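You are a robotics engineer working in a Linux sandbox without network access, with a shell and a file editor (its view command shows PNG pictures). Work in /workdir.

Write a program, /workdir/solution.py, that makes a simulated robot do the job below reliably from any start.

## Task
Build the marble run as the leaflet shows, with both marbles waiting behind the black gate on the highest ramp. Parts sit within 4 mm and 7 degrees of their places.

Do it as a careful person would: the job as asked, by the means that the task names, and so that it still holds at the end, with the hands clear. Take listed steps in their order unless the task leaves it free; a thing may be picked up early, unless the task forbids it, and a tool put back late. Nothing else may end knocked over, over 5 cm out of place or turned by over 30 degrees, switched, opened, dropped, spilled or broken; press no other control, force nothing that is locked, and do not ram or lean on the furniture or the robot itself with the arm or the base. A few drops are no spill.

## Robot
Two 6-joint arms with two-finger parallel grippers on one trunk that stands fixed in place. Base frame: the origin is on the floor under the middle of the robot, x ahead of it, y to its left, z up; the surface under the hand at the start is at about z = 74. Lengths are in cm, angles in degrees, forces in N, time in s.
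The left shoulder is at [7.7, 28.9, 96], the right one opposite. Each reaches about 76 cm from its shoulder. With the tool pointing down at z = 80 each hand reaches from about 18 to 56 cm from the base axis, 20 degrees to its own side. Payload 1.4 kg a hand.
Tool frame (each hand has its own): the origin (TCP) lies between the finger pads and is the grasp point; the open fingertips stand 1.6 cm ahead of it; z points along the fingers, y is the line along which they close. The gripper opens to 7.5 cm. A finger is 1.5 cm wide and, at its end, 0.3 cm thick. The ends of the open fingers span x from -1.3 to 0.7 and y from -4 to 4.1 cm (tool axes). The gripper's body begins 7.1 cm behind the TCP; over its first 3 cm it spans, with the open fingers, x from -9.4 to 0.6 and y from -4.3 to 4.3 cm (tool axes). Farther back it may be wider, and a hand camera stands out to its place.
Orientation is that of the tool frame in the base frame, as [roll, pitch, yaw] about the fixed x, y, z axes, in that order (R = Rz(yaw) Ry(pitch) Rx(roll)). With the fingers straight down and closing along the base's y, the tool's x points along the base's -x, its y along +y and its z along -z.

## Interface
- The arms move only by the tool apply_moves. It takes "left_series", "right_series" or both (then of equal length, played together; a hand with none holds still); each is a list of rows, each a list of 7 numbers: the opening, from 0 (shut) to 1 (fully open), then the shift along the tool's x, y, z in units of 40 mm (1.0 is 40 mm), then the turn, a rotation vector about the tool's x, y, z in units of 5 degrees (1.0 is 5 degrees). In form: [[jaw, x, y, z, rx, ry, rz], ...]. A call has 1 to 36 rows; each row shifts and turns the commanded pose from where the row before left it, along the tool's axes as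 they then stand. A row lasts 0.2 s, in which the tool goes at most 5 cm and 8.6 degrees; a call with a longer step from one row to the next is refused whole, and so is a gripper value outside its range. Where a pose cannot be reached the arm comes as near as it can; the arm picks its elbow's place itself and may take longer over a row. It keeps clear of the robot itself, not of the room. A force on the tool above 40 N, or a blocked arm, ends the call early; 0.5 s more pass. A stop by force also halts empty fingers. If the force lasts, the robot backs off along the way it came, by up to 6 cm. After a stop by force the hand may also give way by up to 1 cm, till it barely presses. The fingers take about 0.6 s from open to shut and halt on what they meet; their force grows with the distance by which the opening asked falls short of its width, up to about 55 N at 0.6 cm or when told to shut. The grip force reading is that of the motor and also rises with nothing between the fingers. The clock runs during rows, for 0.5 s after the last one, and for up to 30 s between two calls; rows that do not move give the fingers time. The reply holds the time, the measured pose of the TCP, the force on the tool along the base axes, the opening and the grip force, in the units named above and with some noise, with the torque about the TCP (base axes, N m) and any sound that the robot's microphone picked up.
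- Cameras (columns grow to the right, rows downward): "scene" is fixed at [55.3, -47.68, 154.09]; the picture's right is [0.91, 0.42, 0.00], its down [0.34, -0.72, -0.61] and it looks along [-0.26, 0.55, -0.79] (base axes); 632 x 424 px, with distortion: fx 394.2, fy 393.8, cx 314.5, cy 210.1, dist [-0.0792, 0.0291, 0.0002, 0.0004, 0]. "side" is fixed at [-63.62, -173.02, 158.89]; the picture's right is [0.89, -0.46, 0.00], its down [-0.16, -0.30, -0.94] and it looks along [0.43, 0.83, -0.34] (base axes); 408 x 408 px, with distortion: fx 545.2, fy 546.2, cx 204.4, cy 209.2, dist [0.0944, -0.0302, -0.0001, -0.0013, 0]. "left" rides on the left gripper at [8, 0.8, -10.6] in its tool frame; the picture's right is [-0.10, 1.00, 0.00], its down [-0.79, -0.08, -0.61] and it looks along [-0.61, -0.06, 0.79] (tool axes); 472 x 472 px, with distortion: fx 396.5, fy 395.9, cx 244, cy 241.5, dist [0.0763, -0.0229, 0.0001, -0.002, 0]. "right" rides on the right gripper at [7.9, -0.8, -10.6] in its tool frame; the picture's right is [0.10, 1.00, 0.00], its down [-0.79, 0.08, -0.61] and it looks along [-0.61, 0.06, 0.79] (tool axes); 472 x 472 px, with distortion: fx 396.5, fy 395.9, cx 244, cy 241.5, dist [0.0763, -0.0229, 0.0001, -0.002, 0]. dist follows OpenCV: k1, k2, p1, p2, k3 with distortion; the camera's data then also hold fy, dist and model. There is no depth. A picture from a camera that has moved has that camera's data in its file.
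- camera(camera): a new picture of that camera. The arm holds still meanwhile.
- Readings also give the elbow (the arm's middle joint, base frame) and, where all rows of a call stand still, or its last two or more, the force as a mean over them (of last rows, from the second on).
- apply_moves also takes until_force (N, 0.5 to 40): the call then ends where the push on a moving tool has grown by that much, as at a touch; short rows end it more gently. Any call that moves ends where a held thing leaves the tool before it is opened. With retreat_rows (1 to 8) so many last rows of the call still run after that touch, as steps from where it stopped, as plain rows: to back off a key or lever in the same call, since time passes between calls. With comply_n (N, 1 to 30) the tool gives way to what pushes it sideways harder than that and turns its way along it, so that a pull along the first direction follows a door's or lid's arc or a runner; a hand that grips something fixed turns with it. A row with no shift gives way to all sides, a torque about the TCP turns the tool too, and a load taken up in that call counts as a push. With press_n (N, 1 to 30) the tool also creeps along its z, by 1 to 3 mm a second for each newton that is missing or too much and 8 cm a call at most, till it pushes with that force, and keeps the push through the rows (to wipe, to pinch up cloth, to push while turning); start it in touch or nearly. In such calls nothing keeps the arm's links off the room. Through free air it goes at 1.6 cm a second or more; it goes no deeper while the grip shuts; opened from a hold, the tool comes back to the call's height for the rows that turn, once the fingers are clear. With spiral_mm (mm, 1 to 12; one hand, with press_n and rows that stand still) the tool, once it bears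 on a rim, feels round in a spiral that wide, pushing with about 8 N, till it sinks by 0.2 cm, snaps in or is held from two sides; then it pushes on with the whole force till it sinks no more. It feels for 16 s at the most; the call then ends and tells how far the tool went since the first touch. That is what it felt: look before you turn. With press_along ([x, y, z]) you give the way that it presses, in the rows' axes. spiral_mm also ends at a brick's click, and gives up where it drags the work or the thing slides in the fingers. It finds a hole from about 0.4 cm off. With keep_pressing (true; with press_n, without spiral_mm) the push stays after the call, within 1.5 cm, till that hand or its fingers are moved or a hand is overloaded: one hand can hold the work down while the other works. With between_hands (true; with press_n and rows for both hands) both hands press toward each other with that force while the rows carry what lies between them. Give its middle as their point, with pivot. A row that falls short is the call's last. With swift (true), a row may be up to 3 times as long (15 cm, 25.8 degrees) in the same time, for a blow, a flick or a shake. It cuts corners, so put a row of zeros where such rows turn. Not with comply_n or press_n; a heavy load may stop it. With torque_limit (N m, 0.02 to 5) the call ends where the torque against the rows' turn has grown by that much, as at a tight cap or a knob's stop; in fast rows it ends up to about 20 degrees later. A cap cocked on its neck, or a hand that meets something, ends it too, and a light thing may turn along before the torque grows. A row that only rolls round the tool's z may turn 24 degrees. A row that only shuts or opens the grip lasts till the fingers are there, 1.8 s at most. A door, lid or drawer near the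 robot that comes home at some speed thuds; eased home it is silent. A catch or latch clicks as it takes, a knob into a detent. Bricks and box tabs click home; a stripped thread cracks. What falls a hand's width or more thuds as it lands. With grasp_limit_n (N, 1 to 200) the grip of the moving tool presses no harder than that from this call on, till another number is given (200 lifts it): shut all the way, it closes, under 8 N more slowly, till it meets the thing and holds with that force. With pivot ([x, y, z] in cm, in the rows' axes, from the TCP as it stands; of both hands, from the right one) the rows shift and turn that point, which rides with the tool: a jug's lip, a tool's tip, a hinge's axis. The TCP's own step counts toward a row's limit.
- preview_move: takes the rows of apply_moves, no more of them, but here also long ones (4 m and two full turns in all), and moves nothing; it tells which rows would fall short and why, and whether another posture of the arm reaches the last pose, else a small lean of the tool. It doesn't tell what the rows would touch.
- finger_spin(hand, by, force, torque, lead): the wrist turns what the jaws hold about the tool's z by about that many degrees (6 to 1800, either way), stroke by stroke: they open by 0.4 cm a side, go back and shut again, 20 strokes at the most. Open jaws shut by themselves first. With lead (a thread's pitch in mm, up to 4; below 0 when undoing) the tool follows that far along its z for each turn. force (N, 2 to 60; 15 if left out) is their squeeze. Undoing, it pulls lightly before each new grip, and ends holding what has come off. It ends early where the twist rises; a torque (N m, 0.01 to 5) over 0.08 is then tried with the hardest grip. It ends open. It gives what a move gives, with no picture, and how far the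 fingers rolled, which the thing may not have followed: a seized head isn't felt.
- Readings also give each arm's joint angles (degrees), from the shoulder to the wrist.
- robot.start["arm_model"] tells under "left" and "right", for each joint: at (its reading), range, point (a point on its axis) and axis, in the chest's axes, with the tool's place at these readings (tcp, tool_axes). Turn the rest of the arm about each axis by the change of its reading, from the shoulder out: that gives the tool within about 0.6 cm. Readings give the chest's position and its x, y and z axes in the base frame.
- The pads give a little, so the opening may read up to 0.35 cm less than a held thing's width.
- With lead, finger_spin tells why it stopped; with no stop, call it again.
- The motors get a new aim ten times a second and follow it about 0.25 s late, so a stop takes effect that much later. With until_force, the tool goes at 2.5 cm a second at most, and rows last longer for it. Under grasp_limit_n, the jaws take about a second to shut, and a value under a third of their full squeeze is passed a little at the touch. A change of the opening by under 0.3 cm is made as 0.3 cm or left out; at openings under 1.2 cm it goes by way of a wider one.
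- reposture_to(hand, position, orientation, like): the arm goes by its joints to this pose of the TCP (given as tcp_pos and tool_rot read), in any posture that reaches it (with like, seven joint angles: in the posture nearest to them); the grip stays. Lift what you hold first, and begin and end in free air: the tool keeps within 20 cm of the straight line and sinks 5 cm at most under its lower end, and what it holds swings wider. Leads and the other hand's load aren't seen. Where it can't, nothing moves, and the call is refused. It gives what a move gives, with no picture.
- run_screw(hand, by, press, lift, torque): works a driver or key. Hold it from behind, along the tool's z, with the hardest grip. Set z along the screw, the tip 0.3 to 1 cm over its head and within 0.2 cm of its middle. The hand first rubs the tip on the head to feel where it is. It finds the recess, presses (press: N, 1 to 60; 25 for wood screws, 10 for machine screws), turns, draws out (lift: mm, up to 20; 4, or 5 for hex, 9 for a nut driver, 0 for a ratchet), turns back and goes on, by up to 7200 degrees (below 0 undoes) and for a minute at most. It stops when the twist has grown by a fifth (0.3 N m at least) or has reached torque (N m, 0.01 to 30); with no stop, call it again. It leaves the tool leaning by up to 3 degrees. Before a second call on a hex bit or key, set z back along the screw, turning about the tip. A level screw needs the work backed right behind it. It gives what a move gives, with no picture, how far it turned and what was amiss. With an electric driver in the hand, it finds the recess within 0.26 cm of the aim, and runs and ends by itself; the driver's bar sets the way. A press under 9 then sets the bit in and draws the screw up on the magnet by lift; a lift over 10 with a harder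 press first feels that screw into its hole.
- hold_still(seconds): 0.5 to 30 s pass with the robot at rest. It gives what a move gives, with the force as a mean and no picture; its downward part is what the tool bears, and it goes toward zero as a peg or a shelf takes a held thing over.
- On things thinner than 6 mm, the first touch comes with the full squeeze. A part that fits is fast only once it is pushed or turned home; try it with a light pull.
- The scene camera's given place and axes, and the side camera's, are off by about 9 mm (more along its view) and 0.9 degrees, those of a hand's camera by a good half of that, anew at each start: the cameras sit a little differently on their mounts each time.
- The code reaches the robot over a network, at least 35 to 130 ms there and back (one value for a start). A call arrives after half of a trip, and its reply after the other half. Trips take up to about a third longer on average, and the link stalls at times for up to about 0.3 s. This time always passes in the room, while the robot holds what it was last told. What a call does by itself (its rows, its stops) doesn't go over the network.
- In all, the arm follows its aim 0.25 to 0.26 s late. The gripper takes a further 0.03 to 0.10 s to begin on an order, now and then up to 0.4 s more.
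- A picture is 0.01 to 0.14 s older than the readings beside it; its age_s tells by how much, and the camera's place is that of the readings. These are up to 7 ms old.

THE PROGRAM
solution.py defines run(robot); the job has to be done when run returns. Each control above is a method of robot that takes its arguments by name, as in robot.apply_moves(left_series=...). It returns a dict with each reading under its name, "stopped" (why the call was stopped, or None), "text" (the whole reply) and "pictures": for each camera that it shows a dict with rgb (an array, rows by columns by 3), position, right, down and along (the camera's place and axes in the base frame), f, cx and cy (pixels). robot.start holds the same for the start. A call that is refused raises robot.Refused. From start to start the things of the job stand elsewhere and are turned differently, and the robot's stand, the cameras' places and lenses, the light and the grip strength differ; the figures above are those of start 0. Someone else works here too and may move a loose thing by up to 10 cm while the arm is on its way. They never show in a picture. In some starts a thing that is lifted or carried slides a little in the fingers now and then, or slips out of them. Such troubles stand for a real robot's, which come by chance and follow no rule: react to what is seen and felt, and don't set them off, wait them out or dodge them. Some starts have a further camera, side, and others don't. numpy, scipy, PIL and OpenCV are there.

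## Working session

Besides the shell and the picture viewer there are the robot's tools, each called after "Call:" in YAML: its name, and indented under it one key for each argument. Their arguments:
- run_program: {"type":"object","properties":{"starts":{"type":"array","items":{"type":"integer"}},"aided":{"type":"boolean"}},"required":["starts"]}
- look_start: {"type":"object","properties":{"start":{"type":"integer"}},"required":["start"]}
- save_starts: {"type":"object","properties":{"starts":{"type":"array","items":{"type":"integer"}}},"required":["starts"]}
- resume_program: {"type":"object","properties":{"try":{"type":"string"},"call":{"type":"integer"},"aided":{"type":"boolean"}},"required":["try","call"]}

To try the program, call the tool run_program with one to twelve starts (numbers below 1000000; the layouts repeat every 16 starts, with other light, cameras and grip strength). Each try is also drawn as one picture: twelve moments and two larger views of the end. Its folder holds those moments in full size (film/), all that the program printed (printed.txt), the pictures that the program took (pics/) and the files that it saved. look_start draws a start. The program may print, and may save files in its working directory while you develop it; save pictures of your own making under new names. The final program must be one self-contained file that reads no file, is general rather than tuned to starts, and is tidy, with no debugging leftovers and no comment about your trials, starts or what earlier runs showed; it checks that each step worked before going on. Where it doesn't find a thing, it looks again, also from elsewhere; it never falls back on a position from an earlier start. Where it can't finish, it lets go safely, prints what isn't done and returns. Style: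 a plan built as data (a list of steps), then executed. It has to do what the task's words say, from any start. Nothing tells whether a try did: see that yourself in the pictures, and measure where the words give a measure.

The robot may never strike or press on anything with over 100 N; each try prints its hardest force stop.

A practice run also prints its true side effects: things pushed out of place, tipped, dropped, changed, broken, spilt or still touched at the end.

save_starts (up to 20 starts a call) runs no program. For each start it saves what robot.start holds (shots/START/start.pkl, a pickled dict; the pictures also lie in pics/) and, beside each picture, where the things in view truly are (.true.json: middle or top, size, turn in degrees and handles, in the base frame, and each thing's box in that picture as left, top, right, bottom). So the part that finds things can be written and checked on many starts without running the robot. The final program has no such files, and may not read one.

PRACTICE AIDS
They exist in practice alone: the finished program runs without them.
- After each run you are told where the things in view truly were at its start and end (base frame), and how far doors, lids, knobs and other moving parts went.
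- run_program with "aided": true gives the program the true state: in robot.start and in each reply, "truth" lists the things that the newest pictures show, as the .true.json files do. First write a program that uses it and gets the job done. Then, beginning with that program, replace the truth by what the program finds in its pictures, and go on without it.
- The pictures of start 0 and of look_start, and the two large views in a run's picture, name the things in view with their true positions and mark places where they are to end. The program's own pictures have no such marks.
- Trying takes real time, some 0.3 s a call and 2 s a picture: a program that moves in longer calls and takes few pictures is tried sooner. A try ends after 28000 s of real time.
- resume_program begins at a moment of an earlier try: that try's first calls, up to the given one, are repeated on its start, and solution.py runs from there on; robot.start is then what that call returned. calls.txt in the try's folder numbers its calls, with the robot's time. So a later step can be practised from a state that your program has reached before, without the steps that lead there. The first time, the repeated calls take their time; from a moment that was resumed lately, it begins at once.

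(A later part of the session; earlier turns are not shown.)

```bash
cd /workdir && cat src/c_parts.py src/e_arm.py
```

```text
# ---------------------------------------------------------------- the parts (cm)

TABLE, BOARD, DECK = 74.0, 74.9, 76.6       # tops of the table, the parts boards and the base
POSTS = {'blue': 5.8, 'green': 9.4, 'yellow': 13.0, 'red': 16.6}
SOCKETS = {'blue': flat(6, -1, 0, 90), 'green': flat(-1, -6, 0, 0),     # x: the way its ramp runs
           'yellow': flat(-6, 1, 0, -90), 'red': flat(1, 6, 0, 180)}
RING = (6.0, 6.6)
PEGS = [(0.6, y) for y in (-8.8, -2.4, 4.0, 10.4)]
HOMES = {'ramp': ('ramp board', [flat(*peg, 0.3, yaw) for peg in PEGS for yaw in (0, 180)]),
         'gate': ('post board', [flat(4.5, -2.5, 0)])}
SOCKET_DEPTH, COLLAR_DEPTH, SLOT, MARBLE = 2.0, 2.1, 2.84, 1.25
FALL = math.tan(math.radians(8))
TROUGH = np.array([[1, 0, 0, 0], [0, 1, 0, 0], [-FALL, 0, 1, 2.43], [0, 0, 0, 1]])

PAD = (0, 0, 0.6)                           # the middle of the grip, in the tool's frame
Grasp = collections.namedtuple('Grasp', 'tool width opening cost')


def finger_rings(opening, side):
    """A finger's sections from its end back to the palm, in the tool's frame."""
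    sections = [(1.55, -0.55, 0.27), (-1.2, -3.0, 0.75), (-4.0, -5.5, 1.9), (-6.6, -9.4, 2.5)]
    return np.array([[(x, side * (opening / 2 + y), z)
                      for x, y in ((0.58, 0), (0.58, thick), (back, 0.3), (back, 0))]
                     for z, back, thick in sections])


@functools.lru_cache(None)
def gripper(opening):
    """The hand's body at an opening, and dots all over it."""
    body = Shape()
    body.solids = [block((-9.4, 0.6), (-4.5, 4.5), (-10.1, -6.6)),
                   block((-8.6, -0.2), (-4.2, 4.2), (-14, -10.1)),
                   block((-0.2, 8), (-1.2, 1.2), (-12.6, -11.2)),
                   block((6.8, 9.4), (-2, 2), (-12.2, -9.4))]
    dots = []
    for solid in body.solids:
        sides = zip(solid.corners.min(0), solid.corners.max(0))
        grid = np.array(list(itertools.product(*(np.linspace(a, b, math.ceil((b - a) / 2.2) + 1)
                                                 for a, b in sides))))
        dots += list(grid[solid.distance(grid) > -0.01])
    for side in (-1, 1):
        rings = finger_rings(opening, side)
        for low, high, rows in zip(rings, rings[1:], (5, 3, 3)):
            body.solids.append(Solid(np.r_[low, high]))
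            for inner, outer, outer_back, inner_back in np.linspace(low, high, rows + 1):
                count = math.ceil((inner[0] - inner_back[0]) / 1.5) + 1
                dots += [*np.linspace(inner, inner_back, count), *np.linspace(outer, outer_back, count)]
    return body, np.unique(np.round(dots, 3), axis=0)


def hand_dots(opening):
    """Dots all over the hand, and a margin for each that grows away from the fingertips."""
    dots = gripper(round(opening, 1))[1]
    return dots, 0.7 * ramp_up(-dots[:, 2], 1, 8)


def hand_shape(opening, own):
    """What of a hand can hide things from a camera: from its own, the palm and fingers alone."""
    shape, solids = Shape(), gripper(round(opening, 1))[0].solids
    shape.solids = solids[:1] + solids[4:] if own else solids
    return shape


def finger_edges(opening):
    """The outline of the two fingers as their own hand's camera sees it."""
    edges = Shape(step=0.2)
    outer = np.array([(0.57, 0.27, 1.3), (0.585, 0.74, -1.2), (0.595, 1.9, -4.0)])
    outer[0, 1] = 0.305
    inner = np.array([(-0.64, 0, 1.4), (-1.775, 0, 0.14), (-5.5, 0.25, -4.0)])
    end = np.array([(0.57, 0.03, 1.51), (0.57, 0.24, 1.51)])
    for side in (-1, 1):
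        for line, out in ((outer, side * EY), (inner, -side * EY), (end, EZ)):
            line = (line + (0, opening / 2, 0)) * (1, side, 1)
            for a, b in zip(line, line[1:]):
                for point in edges.along(a, b):
                    edges.add_samples([point, unit(b - a), out, out], Shape.OUTER, '')
    return edges


def grasps(point, across, way, leans, width, gap=1.3, depth=0.6, cost=0.0):
    """Grasps that close across a point, coming in along a way that leans about the closing line."""
    for side, lean in itertools.product((1, -1), leans):
        y, z = side * across, turn(across * lean) @ way
        tool = pose(point, np.c_[np.cross(y, z), y, z]) @ pose((0.15, 0, -depth))
        yield Grasp(tool, width, min(width + gap, 7.5), cost + min(abs(lean), 90) / 150)


class Kind:
    """What a sort of part looks like, how it can lie and how it can be held."""

    def __init__(self, shape, solids=None, turns=(0,), flips=(), holds=(), weight_at=None, step=0.5,
                 force=45):
        self.shape, self.solids, self.step, self.force = shape, solids or shape.solids, step, force
        self.hider = shape
        corners = np.concatenate([solid.corners for solid in self.solids])
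        self.corners, self.box = corners, block(*zip(corners.min(0), corners.max(0)))
        self.hull, self.middle, self.radius = Solid(corners), self.box.middle, self.box.radius
        edges = [np.linspace(a, b, math.ceil(np.linalg.norm(b - a) / 1.5) + 1)
                 for solid in self.solids for a, b, _, _ in solid.edges()]
        dots = np.concatenate(edges)
        self.dots = dots[np.unique(np.round(dots / 0.7), axis=0, return_index=True)[1]]
        self.same = np.array([pose(axes=turn(EZ * yaw) @ turn(flip))
                              for flip in (0 * EX, *flips) for yaw in turns])
        self.period = 360 / len(turns)
        self.grasps = [grasp for grasp in holds if self.takes(grasp)]
        self.rests = self.resting(self.middle if weight_at is None else np.array(weight_at))

    def distance(self, points, radii=0):
        """Distance of points, or balls, from the part; from its box where that is far enough."""
        out = self.box.distance(points)
        near = out - radii < 4
        if near.any():
            out[near] = np.min([solid.distance(points[near]) for solid in self.solids], axis=0)
        return out - radii

    def takes(self, grasp):
        """Whether the hand fits round the part, open and shut."""
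        _, shut = gripper(grasp.width + 0.1)
        palm = shut[shut[:, 2] < -6]
        return (self.distance(apply(grasp.tool, shut)).min() > 0.02
                and self.distance(apply(grasp.tool, palm)).min() > 0.6)

    def resting(self, centre):
        """The poses in which the part can lie on a level surface, upright first."""
        hull, downs, rests = self.hull, [], []
        for k in np.argsort(hull.normals[:, 2]):
            normal, offset = hull.normals[k], hull.offsets[k]
            foot = centre - (centre @ normal + offset + 0.01) * normal
            known = any((self.same[:, :3, :3] @ normal @ down > 0.97).any() for down in downs)
            if hull.distance(foot) < -0.005 and not known:
                downs.append(normal)
                axes = Rotation.align_vectors([-EZ], [normal])[0].as_matrix()
                rests.append(pose((0, 0, -offset), axes))
        return rests

    def yaws(self, rest):
        """The turns about the vertical at which the part, lying so, looks different."""
        if not len(self.shape.rows):
            return [0]
        alike = sum((rest @ same @ inverse(rest))[2, 2] > 0.99 for same in self.same)
        span = np.hypot(*(apply(rest, self.corners) - apply(rest, self.middle))[:, :2].T).max()
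        count = 1 if alike > 8 else math.ceil(2 * np.pi / alike * span / self.step / 1.3)
        return np.arange(count) * 360 / alike / count

    def levelled(self, place):
        """The pose set straight, if it is close to one in which the part can lie."""
        ups = np.array([(place @ same @ inverse(rest))[:3, 2] for rest in self.rests for same in self.same])
        up = ups[ups[:, 2].argmax()]
        if up[2] < 0.99 or not len(self.shape.rows):
            return place
        return swung(place, np.r_[0, 0, 0, np.degrees(np.cross(up, EZ))], apply(place, self.middle))


def make_base():
    shape = Shape([block((-10, 10), (-10, 10), (-2.3, 0))], 'wood', 0.5)
    shape.solids, shape.step = [block((-10, 10), (-10, 10), (-2.3, -0.08))], 0.35
    for colour, socket in SOCKETS.items():
        for half, z, up, out, tint in ((1.5, 0.1, 1, 1, colour), (1.5, 0, -1, 1, colour), (1.09, 0.1, 1, -1, '')):
            shape.add_square(half, z, up, out, Shape.FAINT, tint, socket[:2, 3])
    shape.step = 0.6
    for radius, out in ((3.3, 1), (3.0, -1)):
        shape.add_circle(radius, 0.42, 1, out, Shape.OUTER, 'white', RING)
    return Kind(shape, [block((-10, 10), (-10, 10), (TABLE - DECK, 0))], step=0.7)


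def make_board(length, fittings):
    shape = Shape([block((-8, 8), (-length / 2, length / 2), (-0.9, 0))], 'wood', 0.6)
    shape.add([block((x - a, x + a), (y - b, y + b), (0, height))
               for x, y, a, b, height in fittings], '')
    kind = Kind(shape, step=0.8)
    kind.hider = Shape()
    kind.hider.solids = shape.solids[1:]
    return kind


def make_leaflet():
    sheet = block((-21, 21), (0, 0.2), (0, 29.7), pose(axes=turn((-26.8, 0, 0))))
    return Kind(Shape([sheet], 'white', 1.2), step=1.5,
                solids=[sheet, Solid(np.r_[sheet.corners, [(-15, 19.3, 0), (15, 19.3, 0)]])])


def make_post(colour):
    half = POSTS[colour] / 2
    holds = [*grasps((0, 0, half - 1.3), EY, -EZ, range(-100, 101, 10), 2.0, gap=1.6),
             *grasps((0, 0, max(half - 4.5, 0)), EY, -EZ, range(-120, 121, 15), 2.0, gap=1.6, cost=1.0)]
    return Kind(Shape([block((-1, 1), (-1, 1), (-half, half))], colour, 0.2, 0.115),
                turns=(0, 90, 180, 270), flips=[180 * EX], holds=holds, step=0.4)


def make_ramp():
    high, low = -6.9, 5.7
    collar = np.array(list(itertools.product((-1.46, 1.46), (-1.46, 1.46), (0.0, 1.0))))
    collar[:, 2] *= TROUGH[2, 3] - FALL * collar[:, 0]
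    solids = [block((high, low), (-1.9, 1.9), (0, 0.31), TROUGH),
              block((high, low), (1.6, 1.9), (0, 1.6), TROUGH),
              block((high, low), (-1.9, -1.6), (0, 1.6), TROUGH),
              block((high, high + 4.3), (-1.9, -1.6), (0, 3.1), TROUGH),
              block((high, high + 0.3), (-1.9, 1.9), (0, 1.6), TROUGH), Solid(collar)]
    ribs = [block((SLOT + 0.25 * a, SLOT + 0.45 * a), (1.36 * b, 1.6 * b), (0.31, 1.58), TROUGH)
            for a in (-1, 1) for b in (-1, 1)]
    holds = []
    for x, cost in ((0, 0), (-1.6, 0.4), (1.6, 0.5), (-4.8, 1.2), (4.4, 1.4)):
        holds += grasps(apply(TROUGH, (x, 0, 0.8)), EY, -EZ, range(-170, 181, 10), 3.8, cost=cost)
    for side in (-1, 1):
        holds += grasps((0, 0, 1.0), EX, side * EY, range(-90, 91, 15), 2.92, cost=2.0)
    return Kind(Shape(solids + ribs), solids, holds=holds, weight_at=(-0.8, 0, 2.9))


def make_cup():
    shape = Round(2.95, 2.8, 'orange', 0.3)
    for radius, z, up, out in ((2.95, 2.8, 1, 1), (2.65, 2.8, 1, -1), (2.95, 0, -1, 1)):
        shape.add_circle(radius, z, up, out, Shape.OUTER, 'orange')
    holds = [*grasps((0, 0, 1.7), EY, -EZ, range(-60, 61, 15), 5.9, gap=1.6),
             *grasps((0, 0, 1.1), EY, -EZ, range(120, 241, 30), 5.9, gap=1.6)]
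    return Kind(shape, turns=range(0, 360, 15), holds=holds, force=18)


def make_gate():
    solids = [block((-0.2, 0.2), (-1.55, 1.55), (0, 2.3)), block((-0.2, 0.2), (-1.2, 1.2), (2.3, 3.7))]
    holds = [*grasps((0, 0, 3.2), EY, -EZ, range(-70, 71, 10), 2.4, gap=1.6, depth=0.9),
             *grasps((0, 0, 3.0), EX, -EZ, range(-70, 71, 10), 0.4, gap=1.8, cost=0.8),
             *grasps((0, 0, 0.8), EY, -EZ, range(-170, 181, 20), 3.1, depth=1.2, cost=1.0),
             *grasps((0, 0, 0.8), EX, -EZ, range(90, 271, 30), 0.4, gap=1.8, cost=1.0)]
    return Kind(Shape(solids, 'black', 0.15), turns=(0, 180), holds=holds, step=0.3)


def make_marble():
    holds = list(grasps((0, 0, 0), EY, -EZ, [0], 2.5, gap=1.6, depth=0.85))[:1]
    kind = Kind(Round(MARBLE, 0, 'teal', 0.15), turns=range(0, 360, 15), holds=holds, step=0.4,
                flips=[lean * EY for lean in range(-60, 61, 15) if lean], force=15)
    kind.rests = [pose((0, 0, MARBLE))]
    return kind


def make_kinds():
    holders = [(x, y, 1.5, 1.5, 1.4) for x in (-4, 3.5) for y in (5, 11)]
    holders += [(4.5, -2.5, 0.6, 2.1, 0.8), (2.5, -9.8, 0.8, 0.8, 0.3), (-4.5, -9.8, 0.8, 0.8, 0.3)]
    pegs = [(x, y, 1.0, 1.0, 2.3) for x, y in PEGS]
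    return {'base': make_base(), 'leaflet': make_leaflet(),
            'post board': make_board(28, holders), 'ramp board': make_board(27, pegs),
            'cup': make_cup(), 'ramp': make_ramp(), 'gate': make_gate(), 'marble': make_marble(),
            **{colour + ' post': make_post(colour) for colour in POSTS}}
# ---------------------------------------------------------------- one arm

class Trouble(Exception):
    """Something did not go as it should; the step is looked at afresh."""


SAG = np.array([0, 0.02, 0.11, 0.2, 1.1, 0])              # degrees for each N m of weight
FRICTION = np.array([[0.5, 0.44, 0.35, 0.88, 0.78, 0.82],   # degrees of aim that it swallows,
                     [0, 0.12, 0.17, 0.15, 0.2, 0]])       # and more for each N m
PULSE_GAIN = np.array([0.45, 0.9, 0.7, 0.55, 0.5, 0.5])
LEAST_STEP = np.array([0.25, 0.2, 0.25, 0.03, 0.03, 0.06])
NIMBLE = np.array([0.12, 0.12, 0.12, 0.6, 0.6, 1.5])        # how gladly a joint is used to trim
ERROR_SPREAD = np.array([[2.0] * 6,                             # joint offsets
                         [1e-3, 0.15, 0.2, 0.4, 0.8, 0.5],      # bending for each N m
                         [1.2, 1.2, 0.7, 0.5, 0.5, 0.5],        # pose of the arm's foot
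                         [0.2, 0.2, 0.2, 1.0, 1.0, 1.0]]).ravel()   # pose of the hand
BALL_RADII = np.array([5.0, 5.0, 6.0, 5.0, 4.5, 4.5, 5.0, 5.0, 4.5, 4.5])


class Arm:
    """An arm with soft, sticky joints whose readings are off by errors that can be calibrated.

    q is the joints' reading, aim what they were last told, and pose the tool's true pose.
    """

    def __init__(self, robot, name):
        start = robot.start
        self.robot, self.name = robot, name
        self.chain = Chain(start['arm_model'][name], start['chest position'])
        self.slack, self.stiction = np.ones((2, 2, 6))  # learnt factors on friction, down and up
        self.set_errors(np.zeros(len(ERROR_SPREAD)))
        self.read(start)
        self.mount = inverse(self.chain.tool(self.q)) @ Picture(start['pictures'][name]).eye
        self.opening, self.calibrated, self.grasp = self.width, False, None
        self.resync()

    def set_errors(self, errors):
        self.errors = errors
        self.offsets, self.bending, foot, hand = errors.reshape(4, 6)
        self.foot, self.hand = swung(np.eye(4), foot, self.chain.foot), nudge(hand)

    def true_angles(self, q):
        q = q + self.offsets
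        return q + self.bending * self.chain.torques(q)

    def tool(self, q):
        return self.foot @ self.chain.tool(self.true_angles(q)) @ self.hand

    @property
    def pose(self):
        return self.tool(self.q)

    def joints_for(self, tool):
        """Readings at which the tool truly has these poses, and their room to the limits."""
        angles, room = self.chain.solve(inverse(self.foot) @ tool @ inverse(self.hand))
        q = angles - self.offsets - self.bending * self.chain.torques(angles)
        return q, np.where(room > -6, self.chain.room(q), room)

    def centred(self, held):
        """A held part's pose in the hand, put straight between the pads."""
        return nudge(six_of(held @ self.grasp.tool) * (1, 0, 1, 0, 1, 0)) @ inverse(self.grasp.tool)

    def balls(self, q):
        """Centres of balls that cover the arm from the shoulder to the hand."""
        points, pins, tool = self.chain.links(self.true_angles(q))
        shoulder, elbow, wrist, pivot = np.moveaxis(points, -2, 0)
        centres = [shoulder + (elbow - shoulder) * k for k in (0.4, 0.7, 1)]
        centres += [elbow + (wrist - elbow) * k for k in (0.25, 0.5, 0.75, 1)]
        centres += [pivot, pivot - 5 * self.chain.hand * pins[..., 4, :], pivot + 5 * tool[..., :3, 2]]
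        return apply(self.foot, np.stack(centres, axis=-2))

    def shape(self):
        """The arm's links as they hide things from a camera."""
        shape, balls = Shape(), np.r_[[self.chain.foot - 8 * EZ], self.balls(self.q)]
        corners = 3.8 * np.r_[np.eye(3), -np.eye(3), unit(list(itertools.product((-1, 1), repeat=3)))]
        shape.solids = [Solid(np.r_[balls[a] + corners, balls[b] + corners])
                        for a, b in ((0, 3), (3, 7), (7, 10), (8, 9))]
        return shape

    def calibrate(self, sights, base, doubt):
        """Fit the errors to sights of the base: (reading, its pose to the camera, covariance).

        The base may stand about doubt cm off the given pose; its fitted pose is returned.
        """
        qs, seens, covers = map(np.array, zip(*sights))
        whiten = inverse(np.linalg.cholesky(covers + np.diag([0.08] * 3 + [0.13] * 3) ** 2))
        centre = pose(base[:3, 3])

        def placed(z):
            return swung(base, doubt * np.r_[z[:2], 0, 0, 0, z[2]], base[:3, 3])

        def misses(z):
            self.set_errors(z[3:] * ERROR_SPREAD)
            off = inverse(centre) @ self.tool(qs) @ self.mount @ seens @ inverse(placed(z)) @ centre
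            return np.r_[(whiten @ six_of(off)[..., None]).ravel(), z]

        z = np.zeros(3 + len(ERROR_SPREAD))
        for _ in range(4):
            now = misses(z)
            slopes = np.array([misses(z + step) - now for step in 1e-3 * np.eye(len(z))]).T * 1e3
            z = z - np.linalg.lstsq(slopes, now, rcond=None)[0]
        self.misfit = np.linalg.norm(misses(z)[:-len(z)].reshape(-1, 6), axis=1)
        return placed(z)

    def read(self, reply):
        """Take in a reply; the tool's place refines the coarser joint readings."""
        q = np.array(reply[self.name + '_joint angles'])[JOINTS]
        place = self.chain.tool(q)[:3, 3]
        slopes = self.chain.slopes(q, place)[:3]
        off = np.array(reply[self.name + '_tcp_pos']) - place
        self.q = q + slopes.T @ np.linalg.solve(slopes @ slopes.T + 0.1 * np.eye(3), off)
        self.width = reply[self.name + '_grip_width']

    def resync(self):
        """Make the command known again, by telling the arm to be where it is."""
        self.aim = self.q.copy()
        tool = self.chain.tool(self.q)
        try:
            self.read(self.robot.reposture_to(
                hand=self.name, position=tool[:3, 3].tolist(), like=np.insert(self.q, 2, 0).tolist(),
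                orientation=Rotation.from_matrix(tool[:3, :3]).as_euler('xyz', degrees=True).tolist()))
        except self.robot.Refused:
            pass

    def send(self, aims, **options):
        """Play joint aims, one to a row."""
        path = [self.aim]
        for aim in np.clip(aims, self.chain.limits[0] + 0.2, self.chain.limits[1] - 0.2):
            distance, angle = gap(*self.chain.tool(np.array([path[-1], aim])))
            path += list(np.linspace(path[-1], aim, int(max(distance / 4.6, angle / 8)) + 2)[1:])
        tools = self.chain.tool(np.array(path))
        steps = six_of(inverse(tools[:-1]) @ tools[1:]) / (4, 4, 4, 5, 5, 5)
        rows = np.c_[np.full(len(steps), min(self.opening / 7.5, 1)), steps]
        for some in np.array_split(rows, math.ceil(len(rows) / 36)):
            reply = self.robot.apply_moves(**{self.name + '_series': some.tolist()}, **options)
            self.read(reply)
            if reply['stopped'] or 'out of reach' in reply['text']:
                self.resync()
                raise Trouble(f"the {self.name} arm was stopped: {reply['stopped'] or 'out of reach'}")
        self.aim = path[-1]

    def lengths(self, path):
        """How long each step of a joint path is, in cm or the like."""
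        tools = self.chain.tool(path)
        steps = six_of(inverse(tools[:-1]) @ tools[1:])
        return np.max([np.linalg.norm(steps[:, :3], axis=1), np.linalg.norm(steps[:, 3:], axis=1) / 1.9,
                       np.abs(np.diff(path, axis=0)).max(axis=1) / 2], axis=0)

    def lead(self, q, way=0, factors=np.ones((2, 6))):
        """The aim that holds the joints at q, or just makes them move on up or down."""
        torques = self.chain.torques(q)
        friction = (FRICTION[0] + FRICTION[1] * np.abs(torques)) * np.where(way > 0, *factors[::-1])
        return q - SAG * torques + way * friction

    @staticmethod
    def learn(factors, way, short):
        """Correct the factors on friction by how far the joints fell short."""
        for j in np.flatnonzero(way):
            side = int(way[j] > 0)
            factors[side, j] = np.clip(factors[side, j] + np.clip(short[j], -0.2, 0.2), 0.4, 1.9)

    def follow(self, path, pace, free=True):
        """Go along a joint path at some cm a row, each joint led by the width of its friction."""
        times = np.r_[0, np.cumsum(self.lengths(path) / pace + 1e-6)]
        ticks = np.linspace(0, times[-1], math.ceil(times[-1]) + 1)
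        qs = np.array([np.interp(ticks, times, joint) for joint in path.T]).T
        qs = np.r_[qs[:1], qs[:1], qs, qs[-1:], qs[-1:]]
        qs = (qs[:-2] + 2 * qs[1:-1] + qs[2:]) / 4
        way, aims, moving = np.zeros(6), [], np.ptp(path, axis=0) > 0.12
        for before, q in zip(qs, qs[1:]):
            way = np.where(np.abs(q - before) > 0.004, np.sign(q - before), way)
            aims.append(self.lead(q, way, self.slack))
        self.send(np.where(moving, aims + aims[-1:] * 2 + [self.lead(path[-1])], self.aim))
        if free and np.abs(path[-1] - self.q).max() > 1.5:
            self.resync()
        elif free:
            way *= np.abs(path[-1] - path[0]) > 2
            self.learn(self.slack, way, 0.2 * (path[-1] - self.q) * way)

    def line(self, goal):
        """The joint path on which the tool goes straight to a pose."""
        now = self.pose
        step = six_of(inverse(now) @ goal)
        count = math.ceil(max(np.linalg.norm(step[:3]), np.linalg.norm(step[3:]) / 2)) + 2
        path, room = self.joints_for(np.array([now @ nudge(step * k) for k in np.linspace(0, 1, count)]))
        if room[1:].min() < min(0.5, room[0]):
            raise Trouble(f'the {self.name} arm cannot reach that far')
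        return np.r_[[self.q], path[1:]]

    def slide(self, goal, pace=0.8, free=True):
        self.follow(self.line(goal), pace, free)

    def pulse(self, step):
        """Move joints by fractions of a degree, with a short push beyond their friction."""
        way, before = np.sign(step), self.q
        push = self.lead(before, way, self.stiction) + step / PULSE_GAIN
        self.send(np.where(way, [self.lead(before), push, push, self.lead(before + step)], self.aim))
        self.learn(self.stiction, way, 0.4 * (before + step - self.q) * way / PULSE_GAIN)

    def miss(self, goal, point, sinking):
        """What is left to go for a point on the hand, and how the joints act on that.

        If the shoulder is yet to sink to the goal's height, it is what will be left then.
        """
        now = self.pose
        at = apply(now, point)
        left = np.r_[apply(goal, point) - at, turn_of(goal[:3, :3] @ now[:3, :3].T)]
        slopes = self.chain.slopes(self.true_angles(self.q), apply(inverse(self.foot), at))
        if sinking:
            across = np.eye(6) - np.outer(slopes[:, 1] / slopes[2, 1], np.eye(6)[2])
            return across @ left, across @ slopes
        return left, slopes

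    def trim(self, goal, point, near, straight, sinking=False):
        """One pulse that brings a point on the hand toward a goal. True if none is needed.

        near is the miss (cm) that is put up with along each axis, straight that in degrees.
        """
        scale = np.r_[np.ones(3) * near, [straight] * 3]
        left, slopes = self.miss(goal, point, sinking)
        left, slopes = left / scale, slopes / scale[:, None]
        if np.linalg.norm(left.reshape(2, 3), axis=1).max() < 1:
            return True
        for _ in range(2):
            step = np.linalg.solve(slopes.T @ slopes + np.diag(0.12 / NIMBLE ** 2), slopes.T @ left)
            slopes = slopes * (np.abs(step) > LEAST_STEP)
        step[np.abs(step) < LEAST_STEP] = 0
        if step.any():
            self.pulse(step / max(1, np.abs(step).max() / 1.5))
        return not step.any()

    def sink(self, point, drop):
        """Lower a point on the hand by the shoulder alone, so that no other joint jerks."""
        _, slopes = self.miss(self.pose, point, False)
        self.follow(np.array([self.q, self.q - np.eye(6)[1] * drop / slopes[2, 1]]), 0.15, free=False)

    def relax(self):
        """Stop pushing on whatever the hand has met."""
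        self.send([self.lead(self.q)] * 2)

    def grip(self, opening, force=200):
        self.opening = opening
        self.send([self.aim] * 3, grasp_limit_n=force)
```

```bash
cd /workdir && cat src/g_plan.py; cat devtail.py extra.py | head -230
```

```text
# ---------------------------------------------------------------- planning

LOOK_BACK = 7.0             # how far before a grasp the hand stops to look
LIFT = 4.5                  # how far a part is lifted straight up from where it stood
MEETING = ((22, -12, 99), (38, 12, 113))        # where one hand may pass a part to the other
HAND_OVER = 3.0             # what that costs, against grasps that are awkward or tight
Hold = collections.namedtuple('Hold', 'arm grasp turn cost')    # turn: which symmetry of the part
PARKS = [np.array([foot, lean, elbow, 75, 90, 0.0])
         for foot in (-55, -25, 5) for lean, elbow in ((-35, 85), (-10, 65))]


class Planner:
    """Chooses postures and paths that keep clear of everything known."""

    def __init__(self, world):
        self.world = world
        self.random = np.random.default_rng(0)
        self.failed = collections.Counter()

    def way(self, arm, goal, skip=()):
        """Legs of a joint path to a posture, each with its pace; None if there is none."""
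        load = [dot for thing in self.world.carried(arm) for dot in apply(thing.local, thing.kind.dots)]
        margin, opening = 3.0 if arm.calibrated else 5.0, arm.width if load else arm.opening

        def clear(qs):
            return self.world.clearance(arm, qs, opening, skip, load, self.world.other(arm).q)

        ends = np.array([arm.q, goal])
        at_ends, places = clear(ends), arm.tool(ends)[:, :3, 3]

        def leg(a, b):
            path = np.linspace(a, b, int(arm.lengths(np.linspace(a, b, 6)).sum() / 1.5) + 2)
            tcp = arm.tool(path)[:, :3, 3]
            if arm.chain.room(path).min() < min(2, arm.chain.room(ends).min() - 0.1):
                return None
            if np.abs(tcp[:, 1]).max() > 62 or tcp[:, 2].max() > 140:
                return None
            away = np.linalg.norm(tcp[:, None] - places, axis=2)
            need = np.minimum((np.minimum(at_ends, 0.7 * at_ends) - 0.2 + 0.15 * away).min(axis=1), margin)
            if (clear(path[::4]) < need[::4]).any():
                return None
            gaps = clear(path)
            pace = np.clip(0.6 * ndimage.minimum_filter1d(gaps, 5), 0.9, 3.6)
            return (path, pace[1:]) if (gaps >= need).all() else None

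        legs = {}
        for vias in itertools.islice(self.detours(arm, *ends), 120):
            stops = [tuple(q) for q in (arm.q, *vias, goal)]
            for pair in zip(stops, stops[1:]):
                if pair not in legs:
                    legs[pair] = leg(*pair)
                if legs[pair] is None:
                    break
            else:
                return [legs[pair] for pair in zip(stops, stops[1:])]
        return None

    def detours(self, arm, start, goal):
        """Lists of postures to pass through, the plainest first."""
        def higher(q):
            tool = arm.tool(q)
            straight, room = arm.joints_for(np.array([raised(tool, 6), backed(tool, 6), raised(tool, 13)]))
            return [*straight[room > 3], *(q - np.eye(6)[1] * lift for lift in (12, 25, 40))]

        yield []
        firsts, lasts = higher(start), higher(goal)
        for via in lasts + firsts:
            yield [via]
        yield from sorted(itertools.product(firsts, lasts), key=lambda two: np.abs(two[0] - start).sum()
                          + np.abs(two[1] - goal).sum())
        while True:
            first, last = (vias[self.random.integers(len(vias))] for vias in (firsts, lasts))
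            middle = (first + last) / 2 + self.random.normal(size=6) * (20, 15, 15, 15, 20, 25)
            yield [first, middle - np.eye(6)[1] * 10, last]

    def viewpoints(self, arm, point, distances, margin):
        """Postures from which the hand's camera looks down at a point, the steepest first."""
        eyes = []
        for slope, distance, side, roll in itertools.product(
                (15, 30, 45), distances, range(0, 360, 30), range(-60, 61, 30)):
            axes = turn(EZ * side) @ turn(EY * (180 - slope)) @ turn(EZ * (roll + 90))
            eyes.append(pose(point - distance * axes[:, 2], axes @ turn(-13 * EX)))
        qs, room = arm.joints_for(np.array(eyes) @ inverse(arm.mount))
        qs = qs[(room > 5) & (np.abs(qs[:, 4] - 90) < 45)]
        return qs[self.world.clearance(arm, qs, 7.5) > margin] if len(qs) else qs

    def park(self, arm, eye):
        """The resting posture that hides the least of the table from the scene camera."""
        table = np.array(list(itertools.product(range(20, 66, 5), range(-45, 46, 5), [TABLE + 3])))
        rays = unit(table - eye)

        def hidden(q):
            tool = arm.tool(q)
            to = np.r_[arm.balls(q), apply(tool, [(-3, 0, -8), (-1, 0, -2)])] - eye
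            return (((to ** 2).sum(axis=1) - (rays @ to.T) ** 2) < 6 ** 2).any(axis=1).sum()

        return min(PARKS, key=lambda q: hidden(q) + 0.1 * q[0])

    @staticmethod
    def awkward(arm, qs, room):
        """A cost for postures near a limit, with a bent wrist, or with the camera looking level."""
        tools = arm.tool(qs)
        tilt = np.degrees(np.arccos(np.clip(-tools[..., 2, 2], -1, 1)))
        gaze = (tools @ arm.mount)[..., 2, 2]
        return (np.maximum(9 - room, 0) / 5 + np.abs(qs[..., 4] - 90) / 150 + np.abs(qs[..., 5]) / 500
                + tilt / 100 + 2 * np.maximum(gaze + 0.6, 0))

    def holds(self, arm, thing, place, grasps, rise):
        """The best way, for each grasp, in which an arm can take a part from a pose or leave it there."""
        best = {}
        for opening in {grasp.opening for grasp in grasps}:
            pairs = [(i, same) for i, grasp in enumerate(grasps) if grasp.opening == opening
                     for same in thing.kind.same]
            tools = place @ np.array([same @ grasps[i].tool for i, same in pairs])
            qs, room = arm.joints_for(np.stack([tools, withdrawn(tools, 3), withdrawn(tools, LOOK_BACK),
                                                raised(tools, rise / 2), raised(tools, rise)], axis=1))
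            room = room.min(axis=1)
            able = np.flatnonzero(room > 2.5)
            if not len(able):
                continue
            gaps = self.world.clearance(arm, qs[able].reshape(-1, 6), opening, [thing])
            gaps = (gaps.reshape(-1, 5) - (0, 0.1, 0.3, 0.1, 0.2)).min(axis=1)
            costs = self.awkward(arm, qs[able, 0], room[able]) + 2 * np.maximum(1.2 - gaps, 0)
            for k, gap_left, cost in zip(able, gaps, costs):
                i, same = pairs[k]
                cost += self.failed[self.key(arm, tools[k])]
                if gap_left > 0.2 and (i not in best or cost < best[i].cost):
                    best[i] = Hold(arm, grasps[i], same, cost)
        return best

    @staticmethod
    def key(arm, tool):
        """Grasps that come from about the same side count as one when they fail."""
        return arm.name, *np.rint(tool[:3, :2].ravel() * 1.5), *np.rint(tool[:3, 3] / 8)

    @functools.lru_cache(None)
    def offers(self, arm):
        """Postures in which an arm can hold a part out to the other."""
        tools = np.tile(np.eye(4), (12000, 1, 1))
        tools[:, :3, :3] = Rotation.random(len(tools), self.random).as_matrix()
        tools[:, :3, 3] = self.random.uniform(*MEETING, (len(tools), 3))
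        qs, room = arm.joints_for(np.stack([tools, backed(tools, LOOK_BACK)], axis=1))
        return qs[(room.min(axis=1) > 6) & (tools[:, 2, 2] < 0.2), 0][:600]

    def hand_overs(self, giver, grasp, thing, wanted):
        """Those of the wanted grasps by which the other hand can take over: index, hold, postures."""
        taker, kind = self.world.other(giver), thing.kind
        offers = self.offers(giver)
        tools, strain = giver.tool(offers), self.awkward(giver, offers, giver.chain.room(offers))
        body = hand_shape(grasp.opening, False).solids[::-1]
        for i, same in itertools.product(wanted, kind.same[::len(kind.same) // 40 + 1]):
            second = kind.grasps[i]
            across = inverse(grasp.tool) @ same @ second.tool
            dots, radii = hand_dots(second.opening)
            dots = apply(np.array([across, backed(across, 3), pose((0, 0, 3)) @ across]), dots)
            gap_left = np.inf
            for solid in body:
                gap_left = min(gap_left, (solid.distance(dots) - radii).min())
                if gap_left < 0.4:
                    break
            else:
                qs, room = taker.joints_for(np.stack([tools @ across, backed(tools @ across, LOOK_BACK)], axis=1))
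                room = room.min(axis=1)
                costs = np.where(room > 4, strain + self.awkward(taker, qs[:, 0], room), np.inf) / 4
                order = [k for k in np.argsort(costs)[:12] if room[k] > 4]
                if order:
                    cost = costs[order[0]] + HAND_OVER + max(1.5 - gap_left, 0)
                    yield i, Hold(taker, second, same, cost), list(zip(offers[order], qs[order]))

    def meeting(self, first, hold, thing, postures):
        """The first of the giver's postures at which both arms keep clear of all else."""
        clearance, load = self.world.clearance, apply(inverse(first.grasp.tool), thing.kind.dots)
        for offer, reaches in postures:
            apart = np.linalg.norm(hold.arm.balls(reaches)[:, :, None] - first.arm.balls(offer), axis=3)
            if ((apart - BALL_RADII - BALL_RADII[:, None]).min() > 2
                    and clearance(first.arm, offer[None], first.grasp.opening, [thing], load) > 3
                    and clearance(hold.arm, reaches, hold.grasp.opening, [thing]).min() > 3
                    and clearance(hold.arm, reaches[1:], hold.grasp.opening, [thing], partner=offer) > 1):
                return offer
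        return None

    def route(self, thing, seat, rise):
        """The cheapest actions that bring a part to its seat: (verb, hold, the giver's posture)."""
        kind, queue, count = thing.kind, [], itertools.count()
        ends = {arm: self.holds(arm, thing, seat, kind.grasps, rise) for arm in self.world.arms}
        least = {arm: min((end.cost + end.grasp.cost for end in found.values()), default=np.inf)
                 for arm, found in ends.items()}

        def push(estimate, *entry):
            if estimate < np.inf:
                heapq.heappush(queue, (estimate, next(count), *entry))

        def reached(cost, hold, end, actions):
            if end:
                push(cost + end.cost + end.grasp.cost, 'done', cost, end, [*actions, ('put', end, None)], None)
            push(cost + HAND_OVER + 0.5 + least[self.world.other(hold.arm)], 'once', cost, hold, actions, None)
            if len(actions) < 2:
                push(cost + 2 * HAND_OVER + 3 + least[hold.arm], 'twice', cost, hold, actions, None)

        if thing.carrier in self.world.arms:
            arm = thing.carrier
            grasp = arm.grasp._replace(tool=inverse(thing.local))
            reached(0, Hold(arm, grasp, None, 0), self.holds(arm, thing, seat, [grasp], rise).get(0), [])
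        else:
            for arm in self.world.arms:
                for i, hold in self.holds(arm, thing, thing.pose, kind.grasps, LIFT).items():
                    reached(hold.cost + 0.5 * hold.grasp.cost, hold, ends[arm].get(i), [('take', hold, None)])
        effort, passed = 0, set()
        while queue and effort < 30000:
            _, _, verb, cost, hold, actions, extra = heapq.heappop(queue)
            other = self.world.other(hold.arm)
            if verb == 'done':
                return actions
            if verb == 'pass':
                first, i, postures = extra
                offer = None if (hold.arm, i) in passed else self.meeting(first, hold, thing, postures)
                if offer is not None:
                    passed.add((hold.arm, i))
                    reached(cost, hold, ends[hold.arm].get(i), [*actions, ('pass', hold, offer)])
            else:
                wanted = ends[other] if verb == 'once' else range(len(kind.grasps))
                effort += len(wanted)
                for i, second, postures in self.hand_overs(hold.arm, hold.grasp, thing, wanted):
                    end = ends[other].get(i)
                    rest = end.cost + end.grasp.cost if end else HAND_OVER + least[hold.arm]
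                    push(cost + second.cost + rest, 'pass', cost + second.cost, second, actions, (hold, i, postures))
        return None


# ======================= dev wrapper (not in the final program)
import pickle, time, traceback
np.set_printoptions(precision=2, suppress=True, linewidth=200)
DEV = dict(fits=[], calls=0, pics=0, truth=[], log=[], t=0)
def note(*a):
    DEV['log'].append(f"[{DEV['calls']}c {DEV['pics']}p {time.process_time():.0f}s] " + ' '.join(str(x) for x in a))
class Spy:
    def __init__(s, robot): s._r = robot; s.start = robot.start; s.Refused = robot.Refused
    def __getattr__(s, n):
        f = getattr(s._r, n)
        def g(**k):
            r = f(**k); DEV['calls'] += 1; DEV['t'] = r.get('t', DEV['t'])
            if n == 'camera': DEV['pics'] += 1; DEV['data'] = r['pictures'][k['camera']]
            else: DEV['reply'] = r
            if r.get('truth'): DEV['truth'] = r['truth']
            if r.get('stopped'): note('STOP', n, r['text'][:400])
            return r
        return g
def spy(cls, name, after=None, before=None):
    f = getattr(cls, name)
    def g(self, *a, **k):
        if before: before(self, *a, **k)
        r = f(self, *a, **k)
        if after: after(self, r, *a, **k)
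        return r
    setattr(cls, name, g)
def _look(w, p, arm=None):
    p.n = DEV['pics']; DEV['world'] = w
    d = dict(DEV['data']); d['rgb'] = cv2.imencode('.png', np.asarray(d['rgb']), [cv2.IMWRITE_PNG_COMPRESSION, 1])[1]
    DEV.setdefault('shots', {})[p.n] = dict(data=d, arm=arm and arm.name, eye=p.eye, truth=DEV['truth'], call=DEV['calls'], fits=[], state=snapshot(DEV['builder']),
        arms=[dict(name=a.name, q=a.q, width=a.width, pose=a.pose, mount=a.mount, errors=a.errors) for a in w.arms],
        things=[(t.name, t.pose, t.carrier and t.carrier.name, t.doubt) for t in w.things])
spy(World, 'look', _look)
def _refit(w, fit, p, *fr, **k):
    if hasattr(p, 'n'):
        DEV['shots'][p.n]['fits'].append(dict(names=[t.name for t in fit.poses], starts=[t.pose for t in fit.poses], poses=list(fit.poses.values()), known=[t in w.things for t in fit.poses],
            match=fit.match, count=fit.count, share=fit.share, x=fit.x, sd=np.sqrt(np.diag(fit.cover)), spread=fit.spread,
            px=np.concatenate([o.pixels for o in fit.outlines]).astype(np.float32), hits=np.concatenate(getattr(fit, 'hits', [[]])).astype(np.float16)))
spy(World, 'refit', _refit)
spy(Arm, 'calibrate', lambda a, r, s, b, d: note('calib', a.name, len(s), a.misfit, r[:2, 3], *( [a.errors] if len(s) >= 5 else [])))
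spy(Builder, 'calibrate', lambda b, r, a: note('mount', b.last_fit.x, b.last_fit.match, b.last_fit.count))
spy(Arm, 'resync', None, lambda a: note('resync', a.name))
spy(World, 'forget', None, lambda w, t: note('forget', t.name, t.centre))
def snapshot(b):
    w = b.world; T = w.things
    ref = lambda c: None if c is None else c.name if c in w.arms else T.index(c)
    return dict(call=DEV['calls'], pic=DEV['pics'], built={k: T.index(t) for k, t in b.built.items() if t in T},
        things=[dict({k: v for k, v in vars(t).items() if k != 'kind'}, carrier=ref(t.carrier)) for t in T],
        arms=[{k: (tuple(v) if k == 'grasp' and v else np.copy(v) if isinstance(v, np.ndarray) else v) for k, v in vars(a).items() if k not in ('robot', 'chain')} for a in w.arms])
def _snap(b, *a):
    DEV['builder'] = b; DEV.setdefault('states', []).append(snapshot(b))
spy(Builder, 'work', None, _snap)
spy(Builder, 'survey', None, _snap)
exec(EXTRA)
_run = run
def run(robot):
    try:
        _run(Spy(robot))
    except Exception:
        note(traceback.format_exc()); print(traceback.format_exc()[-700:])
    w = DEV.get('world'); _snap(DEV['builder']); DEV.setdefault('start', dict(robot.start))
    if w: DEV['end'] = [(t.name, t.pose, t.carrier and t.carrier.name, t.doubt) for t in w.things]
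    note('end, robot time', DEV['t']); print(DEV['log'][-1])
    open('log.txt', 'w').write('\n'.join(DEV['log']) + '\n')
    pickle.dump({k: DEV.get(k) for k in ('shots', 'end', 'truth', 'states', 'start', 'sends', 'exp')}, open('dev.pkl', 'wb'))
def F(arm): return np.array(DEV['reply'][arm.name + '_wrist_force'])
def tr(name, near):
    T = [t for t in DEV['truth'] if name.split()[-1] in t['name'].split() and name.split()[0] in t['name'] and 'board' not in t['name'] and (name != 'marble' or 'glass' in t['name'])]
    return min(T, key=lambda t: np.linalg.norm(near - t['centre']), default=None)
def rel(thing):
    b = tr('base', thing.centre); t = tr(thing.name, thing.centre)
    if not b or not t: return ''
    B = flat(*b['centre'][:2], DECK, b['yaw']); mine = apply(inverse(DEV['world'].named('base')[0].pose), thing.centre); true = apply(inverse(B), t['centre'])
    DEV['base'] = b
    return f"TRUE {true} yaw {wrap(t['yaw'] - b['yaw']):.0f} tilt {t['tilt']} err {mine - true} base {b['centre'][:2]}{b['yaw']:.0f}"
def lastfit(p, k=-1): f = DEV['shots'][p]['fits'][k]; return '%.2f/%d' % (f['match'], f['count'])
spy(Builder, 'work', None, lambda b, s: note('WORK', s.label))
spy(Planner, 'route', lambda p, r, t, *a: note('route', t.name, t.centre, r and [f"{v} {h.arm.name} {h.cost:.1f} {h.grasp.tool[:3, 3].round(1)} {h.grasp.tool[:3, 2].round(1)}" for v, h, o in r]))
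spy(Builder, 'checked', lambda b, r, s, f, off: note('  CHECK', s.label, '%.2f/%d' % (f.match, f.count), off, rel(list(f.poses)[0])))
def _keep(tag): return lambda b, f, *a: DEV.__setitem__(tag, f)
spy(Builder, 'sight_build', _keep('fb')); spy(Builder, 'sight_held', _keep('fh'))
def _sh(b, f, p, t, *a):
    if not DEV.get('placing'): note('  held by', p.arm.name, '%.2f/%d' % (f.match, f.count), f.x)
spy(Builder, 'sight_held', _sh)
def _ps(s, r, *a):
    DEV['placing'] = False; h, b = DEV['fh'], DEV['fb']
    note('  . see h %.2f' % s.height, 'miss', s.arm.miss(s.goal(s.step.depth), s.foot, True)[0][[0, 1, 3, 4, 5]], 'held %.2f/%d' % (h.match, h.count), h.x[[0, 2, 4]], 'build %.2f/%d' % (b.match, b.count), b.x[:3])
spy(Placing, 'sight', _ps, lambda s, *a: DEV.__setitem__('placing', True))
spy(Placing, 'line_up', lambda s, r, *a: note('  lined up h %.2f' % s.height, s.arm.miss(s.goal(s.step.depth), s.foot, True)[0][[0, 1, 3, 4, 5]], 'bias', s.bias, rel(s.thing)))
spy(Placing, 'press', lambda s, r, h: note('  pressed to %.2f: h %.2f' % (h, s.height), 'F', F(s.arm), 'slid', DEV['fh'].x[[0, 2, 4]], rel(s.thing)))
spy(Builder, 'sight_loose', lambda b, f, p, t: note('  loose', t.name, t.centre, lastfit(p.n), DEV['shots'][p.n]['fits'][-1]['x']))
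spy(Arm, 'grip', lambda a, r, o, *f: note('  grip', a.name, o, a.width))
spy(Arm, 'follow', lambda a, r, p, *x, **k: np.abs(a.q - p[-1]).max() > 0.6 and note('  . follow', a.name, a.q - p[-1]))
def _p0(a, s): DEV['q0'] = a.q; DEV['k0'] = np.where(s > 0, *a.stiction[::-1])
spy(Arm, 'pulse', lambda a, r, s: note('  . pulse', s, '->', a.q - DEV['q0'], 'K', DEV['k0'][s != 0]), _p0)
def _s0(a, aims, **k): DEV['s0'] = (a.name, a.q, a.aim, np.array(aims))
spy(Arm, 'send', lambda a, r, aims, **k: DEV.setdefault('sends', []).append((*DEV['s0'], a.q, F(a), DEV['calls'])), _s0)
_ti = Trouble.__init__
def _trouble(s, *a): _ti(s, *a); note('TROUBLE', *a)
Trouble.__init__ = _trouble
```

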